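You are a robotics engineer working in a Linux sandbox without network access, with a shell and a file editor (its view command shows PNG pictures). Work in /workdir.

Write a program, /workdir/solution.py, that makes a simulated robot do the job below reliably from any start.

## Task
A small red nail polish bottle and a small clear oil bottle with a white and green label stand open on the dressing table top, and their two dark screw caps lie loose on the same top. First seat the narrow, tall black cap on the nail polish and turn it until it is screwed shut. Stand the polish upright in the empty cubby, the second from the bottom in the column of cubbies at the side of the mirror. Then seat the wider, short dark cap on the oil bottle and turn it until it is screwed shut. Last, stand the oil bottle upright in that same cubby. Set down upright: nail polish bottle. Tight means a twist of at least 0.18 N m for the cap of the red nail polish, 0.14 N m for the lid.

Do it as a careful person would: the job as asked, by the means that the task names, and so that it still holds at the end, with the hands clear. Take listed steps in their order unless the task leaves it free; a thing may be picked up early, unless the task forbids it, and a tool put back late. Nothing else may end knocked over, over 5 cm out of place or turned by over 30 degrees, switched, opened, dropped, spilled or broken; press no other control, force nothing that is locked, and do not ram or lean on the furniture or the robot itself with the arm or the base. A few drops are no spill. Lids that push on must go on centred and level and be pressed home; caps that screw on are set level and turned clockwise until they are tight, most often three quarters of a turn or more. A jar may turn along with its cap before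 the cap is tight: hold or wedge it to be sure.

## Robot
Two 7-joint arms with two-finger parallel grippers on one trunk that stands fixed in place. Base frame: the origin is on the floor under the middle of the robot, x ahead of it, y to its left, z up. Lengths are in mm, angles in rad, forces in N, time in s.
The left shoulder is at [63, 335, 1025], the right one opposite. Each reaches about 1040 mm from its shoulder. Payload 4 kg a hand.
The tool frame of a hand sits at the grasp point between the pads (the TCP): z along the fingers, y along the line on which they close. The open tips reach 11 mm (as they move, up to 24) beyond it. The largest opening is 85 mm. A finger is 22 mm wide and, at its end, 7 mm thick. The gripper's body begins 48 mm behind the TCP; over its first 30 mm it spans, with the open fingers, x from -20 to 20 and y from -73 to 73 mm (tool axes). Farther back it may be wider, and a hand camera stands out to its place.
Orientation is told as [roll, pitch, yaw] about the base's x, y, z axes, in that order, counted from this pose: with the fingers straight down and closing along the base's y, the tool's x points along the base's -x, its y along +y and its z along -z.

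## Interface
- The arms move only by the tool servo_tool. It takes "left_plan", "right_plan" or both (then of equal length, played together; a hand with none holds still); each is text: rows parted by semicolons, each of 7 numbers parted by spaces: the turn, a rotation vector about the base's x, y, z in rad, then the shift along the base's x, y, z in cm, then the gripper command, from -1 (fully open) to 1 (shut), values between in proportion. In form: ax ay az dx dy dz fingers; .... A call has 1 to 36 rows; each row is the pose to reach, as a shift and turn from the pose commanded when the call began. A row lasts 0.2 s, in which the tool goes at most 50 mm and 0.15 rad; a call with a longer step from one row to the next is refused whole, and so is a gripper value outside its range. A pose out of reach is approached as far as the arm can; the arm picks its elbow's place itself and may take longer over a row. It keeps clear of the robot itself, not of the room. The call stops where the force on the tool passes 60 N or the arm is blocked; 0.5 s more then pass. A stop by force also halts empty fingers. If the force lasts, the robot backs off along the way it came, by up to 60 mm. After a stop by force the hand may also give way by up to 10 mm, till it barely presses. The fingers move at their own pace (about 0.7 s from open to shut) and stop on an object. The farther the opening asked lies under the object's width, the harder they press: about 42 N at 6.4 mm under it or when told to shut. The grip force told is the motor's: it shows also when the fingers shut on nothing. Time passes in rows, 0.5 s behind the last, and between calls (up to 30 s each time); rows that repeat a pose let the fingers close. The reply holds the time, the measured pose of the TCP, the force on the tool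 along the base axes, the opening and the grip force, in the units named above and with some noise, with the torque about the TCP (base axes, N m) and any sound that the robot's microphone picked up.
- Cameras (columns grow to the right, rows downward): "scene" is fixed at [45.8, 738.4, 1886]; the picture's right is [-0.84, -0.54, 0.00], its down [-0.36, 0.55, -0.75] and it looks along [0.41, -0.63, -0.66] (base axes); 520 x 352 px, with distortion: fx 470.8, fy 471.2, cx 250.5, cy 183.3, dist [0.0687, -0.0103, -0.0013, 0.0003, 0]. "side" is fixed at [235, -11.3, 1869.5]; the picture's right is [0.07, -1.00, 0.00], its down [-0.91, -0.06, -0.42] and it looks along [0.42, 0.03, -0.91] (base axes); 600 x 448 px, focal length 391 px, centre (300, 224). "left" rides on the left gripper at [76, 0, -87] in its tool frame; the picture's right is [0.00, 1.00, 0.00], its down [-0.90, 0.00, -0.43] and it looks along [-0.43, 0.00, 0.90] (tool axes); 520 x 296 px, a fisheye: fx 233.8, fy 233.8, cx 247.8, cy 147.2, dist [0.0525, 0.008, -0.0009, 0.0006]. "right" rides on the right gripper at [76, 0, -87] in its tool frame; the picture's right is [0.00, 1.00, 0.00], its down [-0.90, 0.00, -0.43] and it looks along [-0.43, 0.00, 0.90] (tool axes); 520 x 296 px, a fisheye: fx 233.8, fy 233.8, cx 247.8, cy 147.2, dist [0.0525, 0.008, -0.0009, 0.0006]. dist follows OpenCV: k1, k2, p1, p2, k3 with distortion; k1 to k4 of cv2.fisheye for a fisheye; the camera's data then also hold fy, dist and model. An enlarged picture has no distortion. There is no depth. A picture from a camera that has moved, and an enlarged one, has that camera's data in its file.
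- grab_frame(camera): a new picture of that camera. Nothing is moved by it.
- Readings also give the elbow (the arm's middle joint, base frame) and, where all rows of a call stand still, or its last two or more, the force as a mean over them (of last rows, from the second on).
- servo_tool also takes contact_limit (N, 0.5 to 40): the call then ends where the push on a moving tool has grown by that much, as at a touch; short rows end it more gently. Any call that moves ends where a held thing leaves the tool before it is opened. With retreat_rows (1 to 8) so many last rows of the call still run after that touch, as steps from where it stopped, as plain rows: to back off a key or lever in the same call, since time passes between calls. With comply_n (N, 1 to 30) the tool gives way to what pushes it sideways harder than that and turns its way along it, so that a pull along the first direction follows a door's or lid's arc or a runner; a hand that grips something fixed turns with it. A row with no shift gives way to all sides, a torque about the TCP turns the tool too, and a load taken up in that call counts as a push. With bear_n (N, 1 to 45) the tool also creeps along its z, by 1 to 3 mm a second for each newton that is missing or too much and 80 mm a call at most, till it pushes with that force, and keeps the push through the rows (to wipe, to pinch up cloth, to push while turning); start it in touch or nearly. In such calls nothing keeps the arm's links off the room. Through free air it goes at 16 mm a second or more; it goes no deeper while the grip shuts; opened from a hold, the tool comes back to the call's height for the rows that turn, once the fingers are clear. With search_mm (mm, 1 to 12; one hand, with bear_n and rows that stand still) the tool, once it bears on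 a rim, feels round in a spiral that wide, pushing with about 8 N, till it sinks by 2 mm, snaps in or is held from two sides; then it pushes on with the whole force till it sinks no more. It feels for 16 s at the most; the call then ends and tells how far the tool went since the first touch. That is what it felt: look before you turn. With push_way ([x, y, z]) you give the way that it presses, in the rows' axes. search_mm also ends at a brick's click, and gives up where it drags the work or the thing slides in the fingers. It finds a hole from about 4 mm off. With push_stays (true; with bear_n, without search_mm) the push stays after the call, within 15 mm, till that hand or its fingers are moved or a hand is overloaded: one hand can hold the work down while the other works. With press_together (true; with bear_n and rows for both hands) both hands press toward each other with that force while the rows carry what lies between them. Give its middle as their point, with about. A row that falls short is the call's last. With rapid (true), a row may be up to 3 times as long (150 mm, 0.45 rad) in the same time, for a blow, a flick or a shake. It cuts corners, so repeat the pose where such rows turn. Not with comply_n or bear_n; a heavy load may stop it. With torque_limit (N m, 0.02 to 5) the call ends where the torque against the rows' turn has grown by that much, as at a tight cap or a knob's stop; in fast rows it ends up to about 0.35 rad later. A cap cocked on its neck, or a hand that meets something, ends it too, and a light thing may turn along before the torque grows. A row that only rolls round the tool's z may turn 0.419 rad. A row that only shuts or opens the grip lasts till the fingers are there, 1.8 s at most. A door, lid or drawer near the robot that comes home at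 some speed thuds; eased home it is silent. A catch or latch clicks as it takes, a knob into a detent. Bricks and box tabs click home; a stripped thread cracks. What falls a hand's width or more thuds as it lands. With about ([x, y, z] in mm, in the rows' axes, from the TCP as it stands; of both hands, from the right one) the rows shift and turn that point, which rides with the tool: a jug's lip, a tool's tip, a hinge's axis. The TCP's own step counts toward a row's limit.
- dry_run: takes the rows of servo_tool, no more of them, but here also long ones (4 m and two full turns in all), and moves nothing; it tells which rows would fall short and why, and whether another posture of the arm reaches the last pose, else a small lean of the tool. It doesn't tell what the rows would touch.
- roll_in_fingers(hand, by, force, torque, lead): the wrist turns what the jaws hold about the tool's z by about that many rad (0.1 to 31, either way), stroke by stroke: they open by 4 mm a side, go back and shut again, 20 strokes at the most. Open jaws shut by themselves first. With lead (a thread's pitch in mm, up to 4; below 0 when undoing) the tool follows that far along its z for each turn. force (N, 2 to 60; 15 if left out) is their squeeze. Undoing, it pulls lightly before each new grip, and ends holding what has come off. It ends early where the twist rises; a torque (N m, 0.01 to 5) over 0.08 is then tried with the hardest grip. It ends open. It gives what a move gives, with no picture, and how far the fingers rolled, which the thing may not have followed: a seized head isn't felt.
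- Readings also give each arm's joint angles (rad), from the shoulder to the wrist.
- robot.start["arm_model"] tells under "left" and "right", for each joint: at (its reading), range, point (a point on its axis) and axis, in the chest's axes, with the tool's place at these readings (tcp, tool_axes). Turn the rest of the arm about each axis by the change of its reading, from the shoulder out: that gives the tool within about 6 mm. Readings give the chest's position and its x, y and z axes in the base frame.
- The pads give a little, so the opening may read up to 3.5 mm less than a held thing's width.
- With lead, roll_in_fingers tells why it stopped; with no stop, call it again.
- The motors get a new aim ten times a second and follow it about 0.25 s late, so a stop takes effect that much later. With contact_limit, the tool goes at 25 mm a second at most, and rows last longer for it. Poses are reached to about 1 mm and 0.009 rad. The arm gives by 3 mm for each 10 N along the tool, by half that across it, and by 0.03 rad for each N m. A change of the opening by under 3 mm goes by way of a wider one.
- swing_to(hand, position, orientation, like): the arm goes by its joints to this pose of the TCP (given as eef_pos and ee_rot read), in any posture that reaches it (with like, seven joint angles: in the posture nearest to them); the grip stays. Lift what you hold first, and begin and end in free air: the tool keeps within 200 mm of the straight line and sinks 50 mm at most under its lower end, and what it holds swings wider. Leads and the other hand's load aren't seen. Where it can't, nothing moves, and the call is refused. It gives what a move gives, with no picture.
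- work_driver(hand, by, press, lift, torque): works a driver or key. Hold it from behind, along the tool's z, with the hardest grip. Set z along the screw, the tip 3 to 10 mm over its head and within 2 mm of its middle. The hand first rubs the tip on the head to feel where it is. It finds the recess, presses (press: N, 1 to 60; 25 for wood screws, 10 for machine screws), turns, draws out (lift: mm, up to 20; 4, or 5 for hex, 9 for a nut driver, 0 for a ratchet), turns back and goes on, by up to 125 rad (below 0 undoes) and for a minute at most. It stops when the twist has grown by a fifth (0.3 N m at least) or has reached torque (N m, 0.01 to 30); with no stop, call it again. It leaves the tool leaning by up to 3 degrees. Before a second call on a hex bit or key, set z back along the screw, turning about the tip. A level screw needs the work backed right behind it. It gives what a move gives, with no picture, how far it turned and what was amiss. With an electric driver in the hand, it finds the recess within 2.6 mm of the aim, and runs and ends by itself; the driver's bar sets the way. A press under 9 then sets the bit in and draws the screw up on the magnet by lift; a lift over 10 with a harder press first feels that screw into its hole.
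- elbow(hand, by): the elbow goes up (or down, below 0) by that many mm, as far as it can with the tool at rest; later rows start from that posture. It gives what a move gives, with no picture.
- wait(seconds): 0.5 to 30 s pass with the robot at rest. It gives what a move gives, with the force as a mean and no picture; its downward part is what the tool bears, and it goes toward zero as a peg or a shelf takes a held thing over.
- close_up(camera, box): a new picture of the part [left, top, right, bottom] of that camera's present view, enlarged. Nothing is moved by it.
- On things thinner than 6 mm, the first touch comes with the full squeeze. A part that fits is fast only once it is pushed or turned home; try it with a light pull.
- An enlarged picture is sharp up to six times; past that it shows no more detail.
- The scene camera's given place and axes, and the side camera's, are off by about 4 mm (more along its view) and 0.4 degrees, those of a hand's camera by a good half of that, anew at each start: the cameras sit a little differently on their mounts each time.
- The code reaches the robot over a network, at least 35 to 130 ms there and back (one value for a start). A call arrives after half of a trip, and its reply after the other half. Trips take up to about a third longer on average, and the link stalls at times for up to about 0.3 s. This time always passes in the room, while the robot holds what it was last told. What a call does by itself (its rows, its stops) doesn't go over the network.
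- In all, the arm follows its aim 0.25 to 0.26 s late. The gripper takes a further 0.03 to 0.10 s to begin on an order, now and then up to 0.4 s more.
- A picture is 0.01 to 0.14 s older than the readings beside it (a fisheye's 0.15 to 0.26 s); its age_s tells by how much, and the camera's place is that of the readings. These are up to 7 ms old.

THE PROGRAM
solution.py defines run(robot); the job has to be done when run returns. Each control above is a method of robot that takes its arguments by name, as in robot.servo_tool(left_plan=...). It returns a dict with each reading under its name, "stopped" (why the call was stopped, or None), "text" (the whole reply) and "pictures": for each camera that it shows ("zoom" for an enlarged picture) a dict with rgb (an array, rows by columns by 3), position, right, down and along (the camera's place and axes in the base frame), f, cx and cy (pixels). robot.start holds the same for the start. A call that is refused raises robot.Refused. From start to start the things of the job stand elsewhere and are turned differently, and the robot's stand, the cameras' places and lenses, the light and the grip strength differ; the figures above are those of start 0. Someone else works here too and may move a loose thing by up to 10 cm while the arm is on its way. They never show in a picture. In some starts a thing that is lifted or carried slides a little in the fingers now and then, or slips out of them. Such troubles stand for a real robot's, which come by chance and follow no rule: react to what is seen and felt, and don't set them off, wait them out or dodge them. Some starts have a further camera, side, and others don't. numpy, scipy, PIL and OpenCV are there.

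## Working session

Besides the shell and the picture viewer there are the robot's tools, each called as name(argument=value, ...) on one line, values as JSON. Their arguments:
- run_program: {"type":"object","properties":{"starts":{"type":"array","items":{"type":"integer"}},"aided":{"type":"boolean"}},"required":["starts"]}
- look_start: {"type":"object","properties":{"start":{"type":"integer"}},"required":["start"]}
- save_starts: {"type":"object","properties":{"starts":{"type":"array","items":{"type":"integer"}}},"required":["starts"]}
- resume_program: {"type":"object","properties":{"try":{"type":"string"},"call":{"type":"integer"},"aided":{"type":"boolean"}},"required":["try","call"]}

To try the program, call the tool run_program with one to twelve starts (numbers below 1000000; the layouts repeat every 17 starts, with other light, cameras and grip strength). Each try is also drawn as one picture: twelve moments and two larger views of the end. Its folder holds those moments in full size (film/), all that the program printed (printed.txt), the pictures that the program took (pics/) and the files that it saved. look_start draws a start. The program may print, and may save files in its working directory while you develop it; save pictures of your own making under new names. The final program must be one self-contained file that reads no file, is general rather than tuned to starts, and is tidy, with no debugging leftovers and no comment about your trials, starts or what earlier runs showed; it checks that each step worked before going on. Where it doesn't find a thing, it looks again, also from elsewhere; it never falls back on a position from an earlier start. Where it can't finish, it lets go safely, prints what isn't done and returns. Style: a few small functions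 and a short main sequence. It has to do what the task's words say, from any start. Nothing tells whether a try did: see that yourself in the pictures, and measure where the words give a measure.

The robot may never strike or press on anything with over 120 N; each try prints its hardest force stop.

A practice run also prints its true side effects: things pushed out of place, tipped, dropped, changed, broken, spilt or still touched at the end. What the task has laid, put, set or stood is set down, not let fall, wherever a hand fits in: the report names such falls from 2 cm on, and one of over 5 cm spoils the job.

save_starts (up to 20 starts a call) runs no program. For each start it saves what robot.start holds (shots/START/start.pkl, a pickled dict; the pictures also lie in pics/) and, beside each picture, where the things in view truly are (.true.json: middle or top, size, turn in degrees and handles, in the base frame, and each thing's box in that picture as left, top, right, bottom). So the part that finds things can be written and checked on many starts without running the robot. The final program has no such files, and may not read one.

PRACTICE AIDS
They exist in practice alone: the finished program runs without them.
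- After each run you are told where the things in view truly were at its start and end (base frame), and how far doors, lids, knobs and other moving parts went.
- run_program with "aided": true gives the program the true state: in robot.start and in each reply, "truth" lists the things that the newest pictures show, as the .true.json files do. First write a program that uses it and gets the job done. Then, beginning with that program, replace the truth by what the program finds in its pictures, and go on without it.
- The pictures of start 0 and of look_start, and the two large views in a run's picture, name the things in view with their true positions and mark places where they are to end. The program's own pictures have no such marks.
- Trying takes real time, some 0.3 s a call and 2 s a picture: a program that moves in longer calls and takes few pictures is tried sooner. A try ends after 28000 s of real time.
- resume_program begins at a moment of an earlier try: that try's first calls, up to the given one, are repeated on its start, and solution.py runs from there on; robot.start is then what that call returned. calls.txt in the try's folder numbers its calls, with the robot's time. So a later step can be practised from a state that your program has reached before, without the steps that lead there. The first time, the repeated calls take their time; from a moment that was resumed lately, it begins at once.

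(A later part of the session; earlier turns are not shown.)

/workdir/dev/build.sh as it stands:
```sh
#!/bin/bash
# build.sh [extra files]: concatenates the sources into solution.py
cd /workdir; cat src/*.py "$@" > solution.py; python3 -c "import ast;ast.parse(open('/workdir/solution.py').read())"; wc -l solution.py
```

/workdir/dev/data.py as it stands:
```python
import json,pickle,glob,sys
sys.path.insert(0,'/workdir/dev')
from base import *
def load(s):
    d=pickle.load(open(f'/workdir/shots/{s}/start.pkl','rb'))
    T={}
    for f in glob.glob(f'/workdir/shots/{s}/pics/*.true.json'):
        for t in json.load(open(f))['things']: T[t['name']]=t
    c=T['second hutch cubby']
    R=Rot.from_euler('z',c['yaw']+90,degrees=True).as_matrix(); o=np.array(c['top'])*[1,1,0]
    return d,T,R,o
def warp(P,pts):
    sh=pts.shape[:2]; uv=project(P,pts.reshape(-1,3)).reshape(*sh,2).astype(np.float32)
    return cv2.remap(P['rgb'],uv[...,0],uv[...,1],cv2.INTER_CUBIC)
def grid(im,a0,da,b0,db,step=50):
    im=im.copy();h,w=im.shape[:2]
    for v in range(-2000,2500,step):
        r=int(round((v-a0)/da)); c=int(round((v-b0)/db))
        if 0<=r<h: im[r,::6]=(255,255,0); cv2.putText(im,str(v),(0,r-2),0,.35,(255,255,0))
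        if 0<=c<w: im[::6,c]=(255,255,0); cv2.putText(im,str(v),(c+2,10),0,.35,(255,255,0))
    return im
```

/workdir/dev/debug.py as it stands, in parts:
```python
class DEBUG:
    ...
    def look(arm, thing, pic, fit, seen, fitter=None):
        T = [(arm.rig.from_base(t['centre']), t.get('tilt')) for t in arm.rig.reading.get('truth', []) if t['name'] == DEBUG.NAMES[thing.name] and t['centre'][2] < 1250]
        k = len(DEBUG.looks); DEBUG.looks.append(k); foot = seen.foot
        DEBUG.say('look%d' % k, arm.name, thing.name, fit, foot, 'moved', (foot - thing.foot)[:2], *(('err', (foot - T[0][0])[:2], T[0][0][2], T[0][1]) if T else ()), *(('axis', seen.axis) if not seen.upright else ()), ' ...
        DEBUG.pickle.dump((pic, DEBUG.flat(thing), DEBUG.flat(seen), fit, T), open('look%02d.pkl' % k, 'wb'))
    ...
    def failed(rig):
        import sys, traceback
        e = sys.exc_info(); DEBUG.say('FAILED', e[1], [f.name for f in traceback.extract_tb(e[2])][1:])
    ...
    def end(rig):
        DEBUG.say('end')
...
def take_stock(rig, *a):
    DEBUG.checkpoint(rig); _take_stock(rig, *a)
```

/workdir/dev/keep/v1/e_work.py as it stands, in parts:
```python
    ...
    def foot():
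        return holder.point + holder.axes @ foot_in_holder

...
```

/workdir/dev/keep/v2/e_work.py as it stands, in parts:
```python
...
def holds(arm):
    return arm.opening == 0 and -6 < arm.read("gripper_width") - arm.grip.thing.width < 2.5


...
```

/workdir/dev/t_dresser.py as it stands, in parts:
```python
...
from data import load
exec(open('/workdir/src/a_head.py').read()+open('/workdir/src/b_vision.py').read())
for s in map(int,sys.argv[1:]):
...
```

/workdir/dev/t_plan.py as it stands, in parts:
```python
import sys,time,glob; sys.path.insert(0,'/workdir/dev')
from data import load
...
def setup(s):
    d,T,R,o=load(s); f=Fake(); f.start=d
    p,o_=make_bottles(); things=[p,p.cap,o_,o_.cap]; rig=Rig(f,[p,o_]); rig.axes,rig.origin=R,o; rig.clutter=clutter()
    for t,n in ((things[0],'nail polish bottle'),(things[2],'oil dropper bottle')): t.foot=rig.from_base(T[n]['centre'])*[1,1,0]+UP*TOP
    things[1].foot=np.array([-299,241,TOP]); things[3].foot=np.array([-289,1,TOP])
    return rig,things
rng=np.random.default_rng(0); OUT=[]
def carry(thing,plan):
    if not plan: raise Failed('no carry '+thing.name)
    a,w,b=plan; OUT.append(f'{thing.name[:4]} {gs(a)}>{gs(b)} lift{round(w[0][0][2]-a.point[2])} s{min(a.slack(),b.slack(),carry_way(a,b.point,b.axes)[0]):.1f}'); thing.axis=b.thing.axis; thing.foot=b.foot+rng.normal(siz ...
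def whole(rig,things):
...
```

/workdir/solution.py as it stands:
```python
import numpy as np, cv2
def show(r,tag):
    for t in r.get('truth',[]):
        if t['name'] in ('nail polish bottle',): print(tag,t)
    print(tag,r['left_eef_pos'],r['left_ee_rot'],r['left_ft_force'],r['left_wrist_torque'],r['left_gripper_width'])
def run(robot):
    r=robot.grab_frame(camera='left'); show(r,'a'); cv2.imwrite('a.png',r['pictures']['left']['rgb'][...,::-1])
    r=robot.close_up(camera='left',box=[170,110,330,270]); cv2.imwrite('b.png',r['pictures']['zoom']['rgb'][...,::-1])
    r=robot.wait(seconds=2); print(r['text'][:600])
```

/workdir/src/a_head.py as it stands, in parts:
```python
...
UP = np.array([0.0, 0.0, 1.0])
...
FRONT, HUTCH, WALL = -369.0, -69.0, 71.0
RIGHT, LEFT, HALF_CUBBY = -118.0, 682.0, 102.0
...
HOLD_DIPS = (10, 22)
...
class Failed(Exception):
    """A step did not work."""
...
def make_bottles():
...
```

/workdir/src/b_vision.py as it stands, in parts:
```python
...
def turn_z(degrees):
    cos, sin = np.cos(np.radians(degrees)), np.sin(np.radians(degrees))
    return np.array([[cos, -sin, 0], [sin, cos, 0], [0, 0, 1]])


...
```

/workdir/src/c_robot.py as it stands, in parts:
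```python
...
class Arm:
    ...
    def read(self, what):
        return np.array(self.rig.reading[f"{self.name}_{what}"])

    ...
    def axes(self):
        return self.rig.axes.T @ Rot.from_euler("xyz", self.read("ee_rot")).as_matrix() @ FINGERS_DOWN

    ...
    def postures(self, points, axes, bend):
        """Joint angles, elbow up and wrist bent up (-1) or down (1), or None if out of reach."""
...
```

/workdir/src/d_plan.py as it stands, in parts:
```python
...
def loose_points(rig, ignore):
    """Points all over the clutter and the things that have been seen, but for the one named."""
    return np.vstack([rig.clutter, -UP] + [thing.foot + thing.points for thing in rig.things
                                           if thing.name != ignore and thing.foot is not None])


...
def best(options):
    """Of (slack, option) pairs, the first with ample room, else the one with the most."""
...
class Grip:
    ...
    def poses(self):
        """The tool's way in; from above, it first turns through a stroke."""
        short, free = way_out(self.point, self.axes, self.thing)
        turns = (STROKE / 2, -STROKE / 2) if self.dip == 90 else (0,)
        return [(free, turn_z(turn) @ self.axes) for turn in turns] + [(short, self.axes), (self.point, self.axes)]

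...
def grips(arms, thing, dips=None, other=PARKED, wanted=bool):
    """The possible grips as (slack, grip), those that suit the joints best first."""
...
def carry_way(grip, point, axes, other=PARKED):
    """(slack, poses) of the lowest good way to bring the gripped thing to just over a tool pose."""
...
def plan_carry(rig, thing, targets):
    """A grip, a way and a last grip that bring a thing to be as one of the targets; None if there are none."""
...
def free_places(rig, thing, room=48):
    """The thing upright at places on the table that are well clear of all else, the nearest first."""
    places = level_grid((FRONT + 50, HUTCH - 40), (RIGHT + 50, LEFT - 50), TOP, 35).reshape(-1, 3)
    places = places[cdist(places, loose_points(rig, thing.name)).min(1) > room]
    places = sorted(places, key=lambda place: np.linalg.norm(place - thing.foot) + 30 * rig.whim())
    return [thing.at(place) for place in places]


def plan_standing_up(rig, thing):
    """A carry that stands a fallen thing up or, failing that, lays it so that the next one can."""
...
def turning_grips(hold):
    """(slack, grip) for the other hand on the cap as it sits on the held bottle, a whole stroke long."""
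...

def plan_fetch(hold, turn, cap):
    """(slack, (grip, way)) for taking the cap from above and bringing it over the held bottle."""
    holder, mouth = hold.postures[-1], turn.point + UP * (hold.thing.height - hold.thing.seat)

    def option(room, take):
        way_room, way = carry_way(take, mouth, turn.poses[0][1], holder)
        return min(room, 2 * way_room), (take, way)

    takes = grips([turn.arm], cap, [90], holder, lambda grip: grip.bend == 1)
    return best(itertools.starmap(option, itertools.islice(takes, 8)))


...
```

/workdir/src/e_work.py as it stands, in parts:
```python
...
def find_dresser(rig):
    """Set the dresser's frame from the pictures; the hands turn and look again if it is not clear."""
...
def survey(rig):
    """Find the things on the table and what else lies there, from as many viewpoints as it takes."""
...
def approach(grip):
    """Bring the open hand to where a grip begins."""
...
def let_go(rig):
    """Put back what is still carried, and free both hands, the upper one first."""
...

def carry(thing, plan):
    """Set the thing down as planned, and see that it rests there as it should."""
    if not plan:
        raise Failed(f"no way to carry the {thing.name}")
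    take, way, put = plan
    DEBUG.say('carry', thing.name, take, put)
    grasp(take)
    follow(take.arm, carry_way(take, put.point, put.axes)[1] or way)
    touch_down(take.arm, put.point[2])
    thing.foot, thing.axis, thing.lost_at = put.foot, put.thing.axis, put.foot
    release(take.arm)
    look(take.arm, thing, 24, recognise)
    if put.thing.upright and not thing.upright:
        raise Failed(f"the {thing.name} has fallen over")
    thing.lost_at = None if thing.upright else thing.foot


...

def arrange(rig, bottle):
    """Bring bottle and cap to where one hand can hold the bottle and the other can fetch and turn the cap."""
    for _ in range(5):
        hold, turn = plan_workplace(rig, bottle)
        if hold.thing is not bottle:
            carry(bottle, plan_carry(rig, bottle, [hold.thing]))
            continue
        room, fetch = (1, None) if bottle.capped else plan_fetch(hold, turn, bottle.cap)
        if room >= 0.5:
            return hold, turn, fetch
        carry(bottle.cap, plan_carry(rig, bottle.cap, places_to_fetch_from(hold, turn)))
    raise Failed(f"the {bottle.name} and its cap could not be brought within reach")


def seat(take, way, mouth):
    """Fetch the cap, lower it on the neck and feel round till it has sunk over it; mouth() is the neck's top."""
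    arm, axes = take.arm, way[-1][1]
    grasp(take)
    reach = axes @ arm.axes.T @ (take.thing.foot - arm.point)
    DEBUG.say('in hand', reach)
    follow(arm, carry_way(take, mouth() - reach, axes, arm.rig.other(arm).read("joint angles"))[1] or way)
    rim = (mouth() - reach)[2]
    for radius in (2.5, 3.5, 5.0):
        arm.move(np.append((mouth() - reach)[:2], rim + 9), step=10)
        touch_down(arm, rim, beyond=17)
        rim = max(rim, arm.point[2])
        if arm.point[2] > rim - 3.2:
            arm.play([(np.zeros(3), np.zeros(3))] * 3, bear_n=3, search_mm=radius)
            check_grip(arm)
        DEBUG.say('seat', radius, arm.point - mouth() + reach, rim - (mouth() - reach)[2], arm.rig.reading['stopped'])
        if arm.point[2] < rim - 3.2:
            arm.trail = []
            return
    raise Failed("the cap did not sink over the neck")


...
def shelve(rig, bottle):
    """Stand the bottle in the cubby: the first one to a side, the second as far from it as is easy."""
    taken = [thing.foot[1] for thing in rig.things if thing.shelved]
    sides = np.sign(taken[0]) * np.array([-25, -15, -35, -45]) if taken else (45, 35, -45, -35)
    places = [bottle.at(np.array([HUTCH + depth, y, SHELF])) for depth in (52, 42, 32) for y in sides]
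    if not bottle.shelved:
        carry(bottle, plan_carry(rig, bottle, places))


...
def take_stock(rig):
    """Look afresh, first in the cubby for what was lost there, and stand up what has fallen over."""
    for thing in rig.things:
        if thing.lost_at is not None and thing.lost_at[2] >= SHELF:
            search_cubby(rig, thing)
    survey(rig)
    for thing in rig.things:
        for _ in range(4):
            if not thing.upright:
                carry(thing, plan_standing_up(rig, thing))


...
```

```bash
cd /workdir && cat > dev/ed.py <<'E'
def rep(p,a,b):
    s=open(p).read(); assert s.count(a)==1,(p,a,s.count(a)); open(p,'w').write(s.replace(a,b))
def cut(p,a,b,new):
    s=open(p).read(); i=s.index(a); j=s.index(b,i) if b else len(s); open(p,'w').write(s[:i]+new+s[j:])
A,B1,B,C,D,W,G=['/workdir/'+f for f in ('src/a_head.py','src/b_vision.py','src/b_vision2.py','src/c_robot.py','src/d_plan.py','src/e_work.py','dev/debug.py')]
E
python3 - <<'E'
import sys; sys.path.insert(0,'dev')
from ed import *
cut(D,'def plan_fetch(hold, turn, cap):',None,'''def holds(rig, places):
    """(slack, hold, turn): grips for holding the bottle from the side at one of the places and turning its cap."""
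    for place, dip in itertools.product(places, HOLD_DIPS):
        for room, hold in grips(rig.arms, place, [dip]):
            turn_room, turn = best(turning_grips(hold))
            if min(room, turn_room) > 0.1:
                yield min(room, turn_room), hold, turn


def plan_fetch(hold, turn, cap):
    """(slack, (grip, way)) for taking the cap from above and bringing it over the held bottle."""
    holder, mouth = hold.postures[-1], turn.point + UP * (hold.thing.height - hold.thing.seat)

    def option(room, take):
        way_room, way = carry_way(take, mouth, turn.poses[0][1], holder)
        return min(room, 2 * way_room), (take, way)

    takes = grips([turn.arm], cap, [90], holder, lambda grip: grip.bend == 1)
    return (1, None) if hold.thing.capped else best(itertools.starmap(option, itertools.islice(takes, 8)))


def places_to_fetch_from(hold, turn):
    """Free places for the cap, out of the holding hand's way, that the turning hand reaches."""
    for place in free_places(hold.arm.rig, hold.thing.cap)[::2]:
        aside = cdist([place.foot], np.linspace(hold.foot, hold.foot - 250 * hold.axes[:, 2])).min()
        if aside > 90 and plan_fetch(hold, turn, place)[0] >= 1:
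            yield place


def work_plans(rig, bottle):
    """(slack, (work, carry)): the grips for the work where all stands, or else a carry that makes it possible."""
    clear_of_edges = min(bottle.foot[0] - FRONT, bottle.foot[1] - RIGHT) > 20
    here = []
    for room, hold, turn in holds(rig, [bottle] * bool(clear_of_edges)):
        fetch_room, fetch = plan_fetch(hold, turn, bottle.cap)
        here.append((room, hold, turn))
        yield 2 * min(room, fetch_room), ((hold, turn, fetch), None)
    for room, hold, turn in [] if bottle.capped else sorted(here, key=lambda plan: -plan[0])[:3]:
        if carry := plan_carry(rig, bottle.cap, places_to_fetch_from(hold, turn)):
            yield 1.5 * room, (None, carry)
    places = free_places(rig, bottle)
    for cap_stays, some in ((True, places[:40:2]), (False, places)):
        for room, hold, turn in holds(rig, some):
            if cap_stays:
                room = min(room, plan_fetch(hold, turn, bottle.cap)[0])
            if room > 0.7 and (carry := plan_carry(rig, bottle, [hold.thing])):
                yield room, (None, carry)
''')
cut(W,'def arrange(rig, bottle):','def seat(','''def arrange(rig, bottle):
    """Bring bottle and cap to where one hand can hold the bottle and the other can fetch and turn the cap."""
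    for _ in range(5):
        work, first = best(work_plans(rig, bottle))[1] or (None, None)
        if work:
            return work
        carry(first, bottle)
    raise Failed(f"the {bottle.name} and its cap could not be brought within reach")


''')
rep(W,"carry(first, bottle)","carry(first)")
rep(W,'''def carry(thing, plan):
    """Set the thing down as planned, and see that it rests there as it should."""
    if not plan:
        raise Failed(f"no way to carry the {thing.name}")
    take, way, put = plan
''','''def carry(plan):
    """Set a thing down as planned, and see that it rests there as it should."""
    if not plan:
        raise Failed("no way was found to bring the things to where they are needed")
    take, way, put = plan
    thing = take.thing
''')
rep(W,"carry(bottle, plan_carry(rig, bottle, places))","carry(plan_carry(rig, bottle, places))")
rep(W,"carry(thing, plan_standing_up(rig, thing))","carry(plan_standing_up(rig, thing))")
T='dev/t_plan.py'
rep(T,"""def carry(thing,plan):
    if not plan: raise Failed('no carry '+thing.name)
    a,w,b=plan;""","""def carry(plan):
    if not plan: raise Failed('no carry')
    a,w,b=plan; thing=a.thing;""")
E
export OMP_NUM_THREADS=1; (timeout 570 python3 dev/t_plan.py 0 1 2 3 4 6 7 8 > /tmp/p1.txt 2>&1 &) ; timeout 570 python3 dev/t_plan.py 9 10 11 12 13 14 15 16 5 > /tmp/p2.txt 2>&1; cat /tmp/p1.txt /tmp/p2.txt | sed 's/ s1.0//g; s/ | [a-z ]*[lr]\[[-0-9 ]*\]h[-0-9]*d25b[-1]*>[lr]\[-[123]7[-0-9 ]*\]h[-0-9]*d25b[-1]* lift[0-9]*//'
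```

```text
start 0
     HOLD r[-288  147]h15d10b-1 off0 take h-15 lift69 t2
     HOLD r[-344  247]h30d10b-1 off0 take h-45 lift110 t2
start 1
     nail r[-176  278]h75d25b-1>r[-319  177]h75d25b-1 lift30 | tall l[-299  241]h45d60b1>l[-319   72]h90d60b1 lift60 | HOLD r[-316  179]h30d10b-1 off0 take h-45 lift69 t26
     oil  l[-82 100]h15d25b-1>l[-214  -33]h-15d25b-1 lift30 | HOLD l[-215  -34]h60d22b-1 off0 take h105 lift110 t13
start 2
     nail l[-129   -2]h15d25b-1>l[-249  -68]h30d25b-1 lift30 | HOLD r[-246  -69]h120d10b-1 off0 take h30 lift69 t12
     oil  r[-146  162]h75d25b-1>r[-214  107]h90d25b-1 lift30 | HOLD r[-216  106]h0d22b1 off0 take h-75 lift110 t7
start 3
     nail l[-214  213]h30d60b1>l[-319  177]h-15d60b1 lift30 | tall l[-299  241]h45d60b1>l[-319  -68]h75d60b1 lift105 | HOLD r[-318  177]h30d10b-1 off0 take h0 lift69 t18
     HOLD r[-274   90]h15d22b-1 off0 take h-45 s0.5 lift110 t5
start 4
     nail r[-132  248]h60d25b-1>r[-319  142]h60d25b-1 lift30 | HOLD r[-320  145]h30d10b-1 off0 take h30 lift69 t19
     HOLD l[-163  -63]h60d10b-1 off60 take h75 lift110 t2
start 6
     nail r[-270   74]h120d40b-1>r[-319  -68]h135d40b-1 lift30 | HOLD r[-322  -67]h120d10b-1 off0 take h30 lift99 t19
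     HOLD l[-339   60]h-30d10b-1 off30 take h90 lift110 t4
start 7
     nail l[-93  99]h15d25b-1>l[-179  -68]h30d25b-1 lift30 | tall r[-299  241]h105d60b1>r[-249  107]h105d60b1 lift60 | HOLD l[-180  -67]h60d10b-1 off30 take h105 lift69 t44
     HOLD r[-324  140]h45d10b-1 off0 take h-15 lift110 t5
start 8
     nail l[-244  138]h0d25b-1>l[-284  142]h-15d25b-1 lift30 | HOLD l[-287  141]h-15d10b-1 off0 take h30 lift69 t13
     shor l[-289    1]h-30d25b-1>l[-249   37]h-15d25b-1 lift30 | HOLD l[-255  247]h-15d22b-1 off0 take h30 lift110 t9
start 9
     nail l[-282  146]h45d60b1>l[-284  -68]h0d60b1 lift30 | HOLD r[-284  -68]h90d10b-1 off-30 take h-30 lift69 t68
     HOLD l[-214  126]h-75d22b-1 off0 take h30 lift110 t2
start 10
     nail l[-175  313]h60d25b-1>l[-319  142]h60d25b-1 lift30 | tall l[-299  241]h15d25b-1>l[-214   72]h15d25b-1 lift30 | HOLD r[-322  141]h30d10b-1 off0 take h15 lift69 t24
     HOLD r[-344  -57]h120d10b-1 off0 take h30 lift110 t2
start 11
     HOLD r[-320  294]h15d10b-1 off0 take h-45 lift69 t2
     HOLD l[-318   86]h15d10b-1 off0 take h-15 lift110 t3
start 12
     tall r[-299  241]h90d25b-1>r[-319   72]h75d25b-1 lift30 | HOLD l[-233  -35]h90d10b-1 off0 take h90 lift69 t4
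     oil  r[-140  249]h60d25b-1>r[-214  212]h90d25b-1 lift30 | HOLD r[-213  212]h30d22b-1 off0 take h15 lift184 t6
start 13
     nail r[-213  122]h90d25b-1>r[-319  142]h60d25b-1 lift30 | HOLD r[-316  139]h30d10b-1 off0 take h30 lift69 t25
     HOLD r[-307  -65]h0d10b-1 off0 take h30 lift110 t2
start 14
     HOLD r[-332  319]h45d10b-1 off0 take h-15 s0.7 lift99 t2
     HOLD r[-312  134]h30d10b-1 off0 take h0 lift110 t2
start 15
     tall l[-299  241]h15d25b-1>l[-284  -68]h45d25b-1 lift60 | HOLD r[-288  146]h15d10b-1 off0 take h0 lift69 t4
     oil  r[-231  259]h75d25b-1>r[-319  177]h75d25b-1 lift30 | HOLD r[-320  175]h30d10b-1 off0 take h15 lift110 t10
start 16
     HOLD r[-334   -9]h0d10b-1 s0.8 off0 take h30 lift99 t1
     HOLD l[-296   49]h-15d10b-1 s0.5 off0 take h120 lift110 t3
start 5
     HOLD r[-290  201]h75d22b-1 off0 s0.3 take h75 lift69 t99
     shor l[-289    1]h-90d25b-1>l[-179    2]h-60d25b-1 lift30 | HOLD l[-286  -58]h-30d22b-1 off0 take h75 lift110 t5
```

```bash
cd /workdir && cat > dev/x_flip.py <<'E'


def lay(rig, thing, axis_of):
    poses = (place.at(place.foot, axis) for place in free_places(rig, thing, 70)[::3] for axis in axis_of)
    return plan_carry(rig, thing, poses)


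_run = run
def run(robot):
    polish, oil = make_bottles()
    rig = Rig(robot, [polish, oil])
    find_dresser(rig); take_stock(rig)
    for cap in (oil.cap, polish.cap):
        try:
            H = [turn_z(h)[0] for h in range(0, 360, 30)]
            def ready(pose):
                return any(grips(rig.arms, pose, [115])) and plan_carry(rig, pose, [p.at(p.foot, -UP) for p in free_places(rig, pose)[:24:3]])
            poses = (place.at(place.foot, axis) for place in free_places(rig, cap, 70)[::3] for axis in H)
            plan = plan_carry(rig, cap, itertools.islice(filter(ready, poses), 16))
            want = plan[2].thing.axis
            carry(plan)
            if cap.axis @ want < 0: cap.axis = -cap.axis
            carry(ready(cap) or None)
        except Failed as e:
            DEBUG.failed(rig); let_go(rig)
    for t in (oil.cap, polish.cap): t.lost_at = t.foot
    try:
        survey(rig)
        for t in (oil.cap, polish.cap):
            t.axis = -UP
            g = next(grips(rig.arms, t, [90]))[1]; approach(g); look(g.arm, t, 10, recognise); t.axis = -UP
        for t in (oil.cap, polish.cap):
            for _ in range(4):
                if not t.upright: carry(plan_standing_up(rig, t))
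    except Failed as e:
        DEBUG.failed(rig); let_go(rig)
    DEBUG.end(rig)
E
dev/build.sh dev/debug.py dev/x_flip.py
cat > dev/t_rand.py <<'E'
import sys; sys.path.insert(0,'/workdir/dev')
from t_plan import *
R=np.random.default_rng(int(sys.argv[1]))
for i in range(int(sys.argv[2])):
    s=R.integers(17); rig,things=setup(s)
    for t in things:
        if t.cap is None and R.random()<0.6: continue
        while True:
            t.foot=np.array([R.uniform(-345,-85),R.uniform(-70,330),TOP]) if t.cap else t.foot+np.append(R.uniform(-70,70,2),0)
            if cdist(t.foot+t.points,loose_points(rig,t.name)).min()>25 and t.foot[0]>-350 and t.foot[1]>-95 and t.foot[0]<-80: break
            if t.cap is None: t.foot=np.array([-299,241 if 'tall' in t.name else 1,TOP])
    print('case',s,[t.foot[:2].round().tolist() for t in things],flush=True); whole(rig,things)
E
OMP_NUM_THREADS=1 nohup timeout 2400 python3 dev/t_rand.py 1 60 > /tmp/r1.txt 2>&1 &
```

```text
1333 solution.py
```

run_program(starts=[11,14], aided=true)

```text
start 11: the program ran to its end; ended at 687 s after 272 calls; force stops 0; side effects: none; picture: runs/021_start11/film.png
truly, at the start (base frame, mm): nail polish bottle middle [549.0, 163.0, 769.0], turned 152.0 degrees; second hutch cubby top [869.0, -131.0, 1078.0], turned -90.0 degrees; oil dropper bottle middle [551.0, -45.0, 790.0], turned 122.0 degrees
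truly, at the end (base frame, mm): nail polish bottle middle [549.0, 163.0, 769.0], turned 152.0 degrees; second hutch cubby top [869.0, -131.0, 1078.0], turned -90.0 degrees; oil dropper bottle middle [551.0, -45.0, 790.0], turned 122.0 degrees; cap of the red nail polish middle [590.0, 80.0, 764.0], turned 128.0 degrees; white lint roller middle [640.0, 285.0, 764.0], turned -92.0 degrees; lid middle [692.0, -90.0, 759.0], turned -133.0 degrees; white roller drum middle [714.0, 283.0, 770.0], turned to -1.6 degrees (shut 0.0, open 360.0); white roller's outer sheet middle [714.0, 283.0, 770.0], its own corners [[713.0, 332.0, 789.0], [711.0, 234.0, 789.0], [709.0, 234.0, 789.0], [712.0, 332.0, 789.0]], 36% lying open; miniature perfume bottle middle [812.0, 44.0, 916.0], turned -90.0 degrees; perfume cap middle [812.0, 44.0, 928.0], turned -90.0 degrees; upper dressing table drawer middle [664.0, -85.0, 644.0], slid to 0.0 (shut 0.0, open 265.0); eye gel pot middle [829.0, 63.0, 916.0], turned -90.0 degrees; blue lid middle [829.0, 63.0, 925.0], turned -90.0 degrees; wide dressing table drawer middle [663.0, 307.0, 651.0], slid to 0.0 (shut 0.0, open 265.0); water spray bottle middle [853.0, 92.0, 970.0], turned -90.0 degrees; body lotion bottle middle [828.0, -62.0, 965.0], turned -50.0 degrees
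truly, parts that move: water spray pump slides from 0 (shut) to 5 (open) mm: -0 at the start, -0 to -0 on the way, -0 at the end; white roller drum turns from 0 (shut) to 360 (open) degrees: -1.6 at the start, -1.6 to -1.6 on the way, -1.6 at the end; scent pump slides from 0 (shut) to 2 (open) mm: -0 at the start, -0 to -0 on the way, -0 at the end; bare refill drum turns from 0 (shut) to 360 (open) degrees: 0 at the start, 0 to 0 on the way, 0 at the end; upper dressing table drawer slides from 0 (shut) to 265 (open) mm: 0 at the start, 0 to 0 on the way, 0 at the end; lower dressing table drawer slides from 0 (shut) to 265 (open) mm: 0 at the start, 0 to 0 on the way, 0 at the end; wide dressing table drawer slides from 0 (shut) to 265 (open) mm: 0 at the start, 0 to 0 on the way, 0 at the end; hair pin case lid turns from 0 (shut) to 115 (open) degrees: -0 at the start, -0 to -0 on the way, -0 at the end

start 14: the program crashed; ended at 148 s after 62 calls; force stops 0; side effects: none; picture: runs/021_start14/film.png
truly, at the start (base frame, mm): nail polish bottle middle [725.0, 248.0, 769.0], turned 151.0 degrees; second hutch cubby top [734.0, -212.0, 1078.0], turned -135.0 degrees; oil dropper bottle middle [608.0, 103.0, 790.0], turned 37.0 degrees; hair spray can middle [707.0, -269.0, 1377.0], turned -135.0 degrees; lid middle [707.0, -269.0, 1444.0], turned -135.0 degrees
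truly, at the end (base frame, mm): nail polish bottle middle [725.0, 248.0, 769.0], turned 151.0 degrees; second hutch cubby top [734.0, -212.0, 1078.0], turned -135.0 degrees; oil dropper bottle middle [608.0, 103.0, 790.0], turned 37.0 degrees; lid middle [535.0, -6.0, 759.0], turned -135.0 degrees; upper dressing table drawer middle [622.0, -35.0, 644.0], slid to 0.0 (shut 0.0, open 265.0); tube cap middle [709.0, -213.0, 913.0], turned -115.0 degrees; used tissue middle [686.0, -232.0, 765.0], its own corners [[663.0, -286.0, 757.0], [726.0, -258.0, 750.0], [695.0, -207.0, 750.0], [634.0, -210.0, 750.0]], 46% lying open; hand cream tube middle [709.0, -213.0, 977.0], turned -115.0 degrees; body lotion bottle middle [754.0, -134.0, 965.0], turned -95.0 degrees; lotion cap middle [754.0, -134.0, 1024.0], turned -95.0 degrees; cap of the red nail polish middle [693.0, 170.0, 764.0], turned -135.0 degrees; miniature perfume bottle middle [817.0, -47.0, 916.0], turned -135.0 degrees; perfume cap middle [817.0, -47.0, 928.0], turned -135.0 degrees; shampoo bottle middle [824.0, -94.0, 975.0], turned -75.0 degrees; eye gel pot middle [843.0, -46.0, 916.0], turned -135.0 degrees; blue lid middle [843.0, -46.0, 925.0], turned -135.0 degrees
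truly, parts that move: upper dressing table drawer slides from 0 (shut) to 265 (open) mm: 0 at the start, 0 to 0 on the way, 0 at the end; lower dressing table drawer slides from 0 (shut) to 265 (open) mm: 0 at the start, 0 to 0 on the way, 0 at the end
Traceback (most recent call last):
  File "solution.py", line 1316, in run
    want = plan[2].thing.axis
           ~~~~^^^
TypeError: 'NoneType' object is not subscriptable
```

```bash
cd /workdir; grep -v "likely" runs/021_start11/log.txt | cut -c1-190; echo; grep -v likely runs/021_start14/log.txt | cut -c1-190
```

```text
#15 33s r39 look0 right nail polish 0.850 [-318.1, 295.6, 750.0] moved [0.9, -2.4] err [2.56, -3.06] 769.000 0  REC
#17 38s r49 look1 right oil bottle 0.726 [-318.4, 87.0, 750.0] moved [0.6, -1.0] err [2.54, -3.65] 790.000 0  REC
#19 44s r56 look2 right tall cap 0.824 [-297.4, 241.7, 750.0] moved [0.6, -2.3]  REC
#21 49s r65 look3 right short cap 0.708 [-289.9, 0.8, 750.0] moved [-0.9, -0.2]  REC
#21 49s r76 carry short cap <right [-290.    1.] h105 d25 b1> <right [-284.    2.] h-60 d115 b1>
#25 70s r91 look4 right short cap 0.738 [-293.1, 6.8, 750.0] moved [-3.2, 6.0] err [-0.22, 1.46] 759.000 0  
#28 73s r94 look5 right short cap 0.668 [-293.1, 5.6, 750.0] moved [0.0, -1.2] err [-0.22, 0.26] 759.000 0  
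#33 92s r116 touch False 5.022 23.6
#34 95s r120 touch True -3.178 23.6
#39 101s r128 look6 right short cap 0.847 [-284.5, -0.1, 750.0] moved [-0.5, -2.1] err [2.4, -3.37] 762.000 90 axis [0.54, -0.84, 0.0]  REC
#39 101s r132 carry short cap <right [-284.   -0.] h-237 d115 b-1> <right [-179.   37.] h-60 d25 b-1>
#47 124s r155 look7 right short cap 0.871 [-288.5, 7.1, 750.0] moved [-4.0, 7.2] err [-1.6, 3.83] 762.000 90 axis [0.5, -0.87, 0.0]  
#48 126s r157    off right [2.01, -1.37, 0.46]
#51 128s r160 look8 right short cap 0.845 [-288.5, 6.7, 750.0] moved [0.0, -0.4] err [-1.6, 3.43] 762.000 90 axis [0.5, -0.87, 0.0]  
#52 132s r163    off right [-1.24, 1.73, -0.18]
#57 149s r182 touch False 43.571 23.6
#58 156s r190 touch False 18.571 23.6
#59 162s r195 touch True 4.671 23.6
#60 163s r196 touch True 4.671 23.6
#65 169s r204 look9 right short cap 0.846 [-175.4, 31.2, 750.0] moved [3.6, -5.8] err [0.18, -0.86] 759.000 180  REC
#65 169s r210 carry tall cap <left [-297.  242.] h45 d25 b1> <left [-284.  212.] h-240 d115 b1>
#76 204s r236 look10 left tall cap 0.791 [-301.8, 244.9, 750.0] moved [-4.4, 3.2] err [-1.55, -0.54] 764.000 0  
#79 207s r238 look11 left tall cap 0.803 [-301.8, 244.9, 750.0] moved [0.0, 0.0] err [-1.55, -0.54] 764.000 0  
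#84 224s r252 touch False 6.368 17.3
#85 227s r255 touch True -3.232 17.3
#90 233s r261 look12 left tall cap 0.693 [-287.5, 208.0, 750.0] moved [-3.5, -4.0] err [0.12, -3.29] 758.000 99 axis [-0.45, 0.89, 0.0]  REC
#90 233s r262 carry tall cap <right [-288.  208.] h-63 d115 b1> <right [-284.  212.] h0 d25 b1>
#97 252s r275 look13 right tall cap 0.786 [-285.1, 207.6, 750.0] moved [2.4, -0.4] err [2.52, -3.69] 758.000 99 axis [-0.5, 0.87, 0.0]  
#100 256s r278 look14 right tall cap 0.739 [-284.7, 207.6, 750.0] moved [0.4, 0.0] err [2.92, -3.69] 758.000 99 axis [-0.5, 0.87, 0.0]  
#105 273s r290 touch False 6.848 17.2
#106 275s r292 touch True 6.548 17.2
#111 284s r300 look15 right tall cap 0.823 [-270.3, 212.6, 750.0] moved [13.7, 0.6] err [1.31, 0.48] 764.000 180 axis [0.0, 0.0, -1.0]  REC
#127 317s r330 look16 right nail polish 0.836 [-314.7, 297.8, 750.0] moved [1.3, -0.2] err [1.98, 1.7] 769.000 0  REC
#129 322s r337 look17 right oil bottle 0.759 [-315.8, 88.6, 750.0] moved [0.2, 0.6] err [2.22, 0.5] 790.000 0  REC
#131 354s r382 look18 right tall cap 0.893 [-265.6, 210.1, 750.0] moved [2.4, -0.9] axis [0.0, 0.0, -1.0]  REC
#133 385s r433 look19 right short cap 0.802 [-169.6, 28.6, 750.0] moved [2.4, 0.6]  REC
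#138 399s r444 look20 right short cap 0.812 [-175.3, 30.4, 750.0] moved [-5.7, 1.8] err [-2.35, 1.64] 759.000 180  REC
#145 416s r456 look21 left tall cap 0.730 [-270.1, 209.3, 750.0] moved [-4.5, -0.8] err [-2.03, -0.01] 764.000 180 axis [0.0, 0.0, -1.0]  REC
#145 416s r457 carry short cap <left [-175.   30.] h-90 d25 b1> <left [-179.   37.] h-180 d115 b1>
#150 431s r466 look22 left short cap 0.835 [-172.5, 30.4, 750.0] moved [2.8, 0.0] err [0.45, 1.64] 759.000 180 axis [0.0, 0.0, -1.0]  
#153 434s r468 look23 left short cap 0.832 [-172.1, 30.4, 750.0] moved [0.4, 0.0] err [0.85, 1.64] 759.000 180 axis [0.0, 0.0, -1.0]  
#158 452s r481 touch False 4.422 23.6
#159 455s r483 touch True -3.178 23.6
#164 460s r490 look24 left short cap 0.904 [-175.1, 37.5, 750.0] moved [3.9, 0.5] err [1.69, -1.33] 762.000 90 axis [1.0, -0.0, 0.0]  REC
#164 460s r490 carry short cap <right [-175.   38.] h0 d80 b1> <right [-179.   37.] h-90 d80 b1>
#171 479s r502 look25 right short cap 0.659 [-174.3, 38.7, 750.0] moved [0.8, 1.2] err [2.49, -0.13] 762.000 90 axis [1.0, -0.0, 0.0]  
#174 482s r505 look26 right short cap 0.684 [-174.7, 39.5, 750.0] moved [-0.4, 0.8] err [2.09, 0.67] 762.000 90 axis [1.0, -0.0, 0.0]  
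#175 486s r507    off right [1.1, 0.31, -2.05]
#180 500s r518 touch False 4.648 23.3
#181 502s r520 touch True 0.948 23.3
#186 508s r526 look27 right short cap 0.622 [-179.9, 38.7, 750.0] moved [-0.9, 1.7] err [-0.14, -2.18] 762.000 90 axis [0.0, -1.0, 0.0]  REC
#186 508s r526 carry short cap <right [-180.   39.] h-90 d115 b1> <right [-179.   37.] h90 d25 b1>
#192 517s r533 look28 right short cap 0.834 [-179.5, 36.7, 750.0] moved [0.4, -2.0] err [0.26, -4.18] 762.000 90 axis [0.05, -1.0, 0.0]  
#193 519s r535    off right [-0.55, 2.16, 0.26]
#196 521s r537 look29 right short cap 0.836 [-179.1, 38.3, 750.0] moved [0.4, 1.6] err [0.66, -2.58] 762.000 90 axis [0.05, -1.0, 0.0]  
#201 540s r553 touch False 10.871 23.6
#202 544s r558 touch True 3.971 23.6
#203 546s r560 touch True 3.671 23.6
#208 551s r566 look30 right short cap 0.783 [-177.3, 42.8, 750.0] moved [1.7, 5.8] err [0.46, 1.96] 759.000 0  REC
#208 551s r566 carry tall cap <right [-270.  209.] h0 d25 b-1> <right [-284.  212.] h-180 d115 b-1>
#216 568s r576 look31 right tall cap 0.804 [-266.9, 209.7, 750.0] moved [3.2, 0.4] err [1.17, 0.39] 764.000 180 axis [0.0, 0.0, -1.0]  
#219 571s r578 look32 right tall cap 0.813 [-266.5, 210.5, 750.0] moved [0.4, 0.8] err [1.57, 1.19] 764.000 180 axis [0.0, 0.0, -1.0]  
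#220 573s r580    off right [-2.51, 1.12, 0.35]
#225 590s r592 touch False 5.968 17.2
#226 594s r595 touch True -3.132 17.2
#231 599s r600 look33 right tall cap 0.759 [-291.7, 214.9, 750.0] moved [-7.7, 2.9] err [-4.72, 0.28] 758.000 99 axis [0.99, -0.1, 0.0]  REC
#231 599s r601 carry tall cap <left [-292.  215.] h-6 d80 b1> <left [-284.  212.] h-60 d80 b1>
#237 614s r611 look34 left tall cap 0.721 [-288.5, 215.7, 750.0] moved [3.2, 0.8] err [-1.52, 1.08] 758.000 99 axis [1.0, -0.05, 0.0]  
#240 617s r614 look35 left tall cap 0.672 [-288.9, 215.3, 750.0] moved [-0.4, -0.4] err [-1.92, 0.68] 758.000 99 axis [1.0, -0.05, 0.0]  
#245 633s r626 touch False 6.172 17.4
#246 636s r628 touch True -1.828 17.4
#251 642s r634 look36 left tall cap 0.747 [-282.0, 211.8, 750.0] moved [2.0, -0.2] err [0.05, 1.26] 758.000 99 axis [0.45, -0.89, 0.0]  REC
#251 642s r634 carry tall cap <right [-282.  212.] h-63 d115 b1> <right [-284.  212.] h0 d25 b1>
#258 656s r643 look37 right tall cap 0.686 [-280.0, 207.0, 750.0] moved [2.0, -4.8] err [2.05, -3.54] 758.000 99 axis [0.5, -0.87, 0.0]  
#261 659s r646 look38 right tall cap 0.617 [-278.8, 205.8, 750.0] moved [1.2, -1.2] err [3.25, -4.74] 758.000 99 axis [0.45, -0.89, 0.0]  
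#266 676s r657 touch False 6.648 11.8
#267 677s r658 touch True 6.548 11.8
#272 687s r665 look39 right tall cap 0.776 [-275.6, 212.6, 750.0] moved [8.4, 0.6] err [1.42, 0.14] 764.000 0  REC
#272 687s r665 end

#16 35s r43 look0 right nail polish 0.854 [-331.2, 317.3, 750.0] moved [-0.2, -4.7] err [-2.75, -2.23] 769.000 0  REC
#18 40s r52 look1 right oil bottle 0.637 [-311.7, 132.8, 750.0] moved [1.3, -6.2] err [-3.11, -1.48] 790.000 0  REC
#20 46s r59 look2 right tall cap 0.806 [-298.6, 239.7, 750.0] moved [-0.6, -1.3]  REC
#22 51s r67 look3 right short cap 0.708 [-288.1, 0.8, 750.0] moved [0.9, -3.2] err [-2.19, -0.55] 759.000 0  REC
#22 51s r69 carry short cap <left [-288.    1.] h90 d25 b1> <left [-284.    2.] h-60 d115 b1>
#29 72s r85 look4 left short cap 0.719 [-288.1, -0.8, 750.0] moved [0.0, -1.6] err [-2.19, -2.15] 759.000 0  
#32 75s r88 look5 left short cap 0.712 [-287.7, -0.4, 750.0] moved [0.4, 0.4] err [-1.79, -1.75] 759.000 0  
#37 94s r112 touch False 6.522 23.3
#38 98s r117 touch True -3.078 23.3
#43 103s r126 look6 left short cap 0.762 [-285.3, 2.6, 750.0] moved [-1.3, 0.6] err [0.61, 1.25] 762.000 90 axis [0.54, -0.84, 0.0]  REC
#43 103s r126 carry short cap <left [-285.    3.] h-237 d115 b1> <left [-284.    2.] h90 d25 b1>
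#48 115s r139 look7 left short cap 0.830 [-288.1, -0.6, 750.0] moved [-2.8, -3.2] err [-2.19, -1.95] 762.000 90 axis [0.5, -0.87, 0.0]  
#51 119s r143 look8 left short cap 0.757 [-286.1, -2.2, 750.0] moved [2.0, -1.6] err [-0.19, -3.55] 762.000 90 axis [0.5, -0.87, 0.0]  
#56 136s r164 touch False 11.771 23.1
#57 142s r172 touch True -2.929 23.1
#62 147s r180 look9 left short cap 0.809 [-286.1, 3.3, 750.0] moved [-2.1, 1.3] err [-3.02, -2.29] 759.000 180  REC
```

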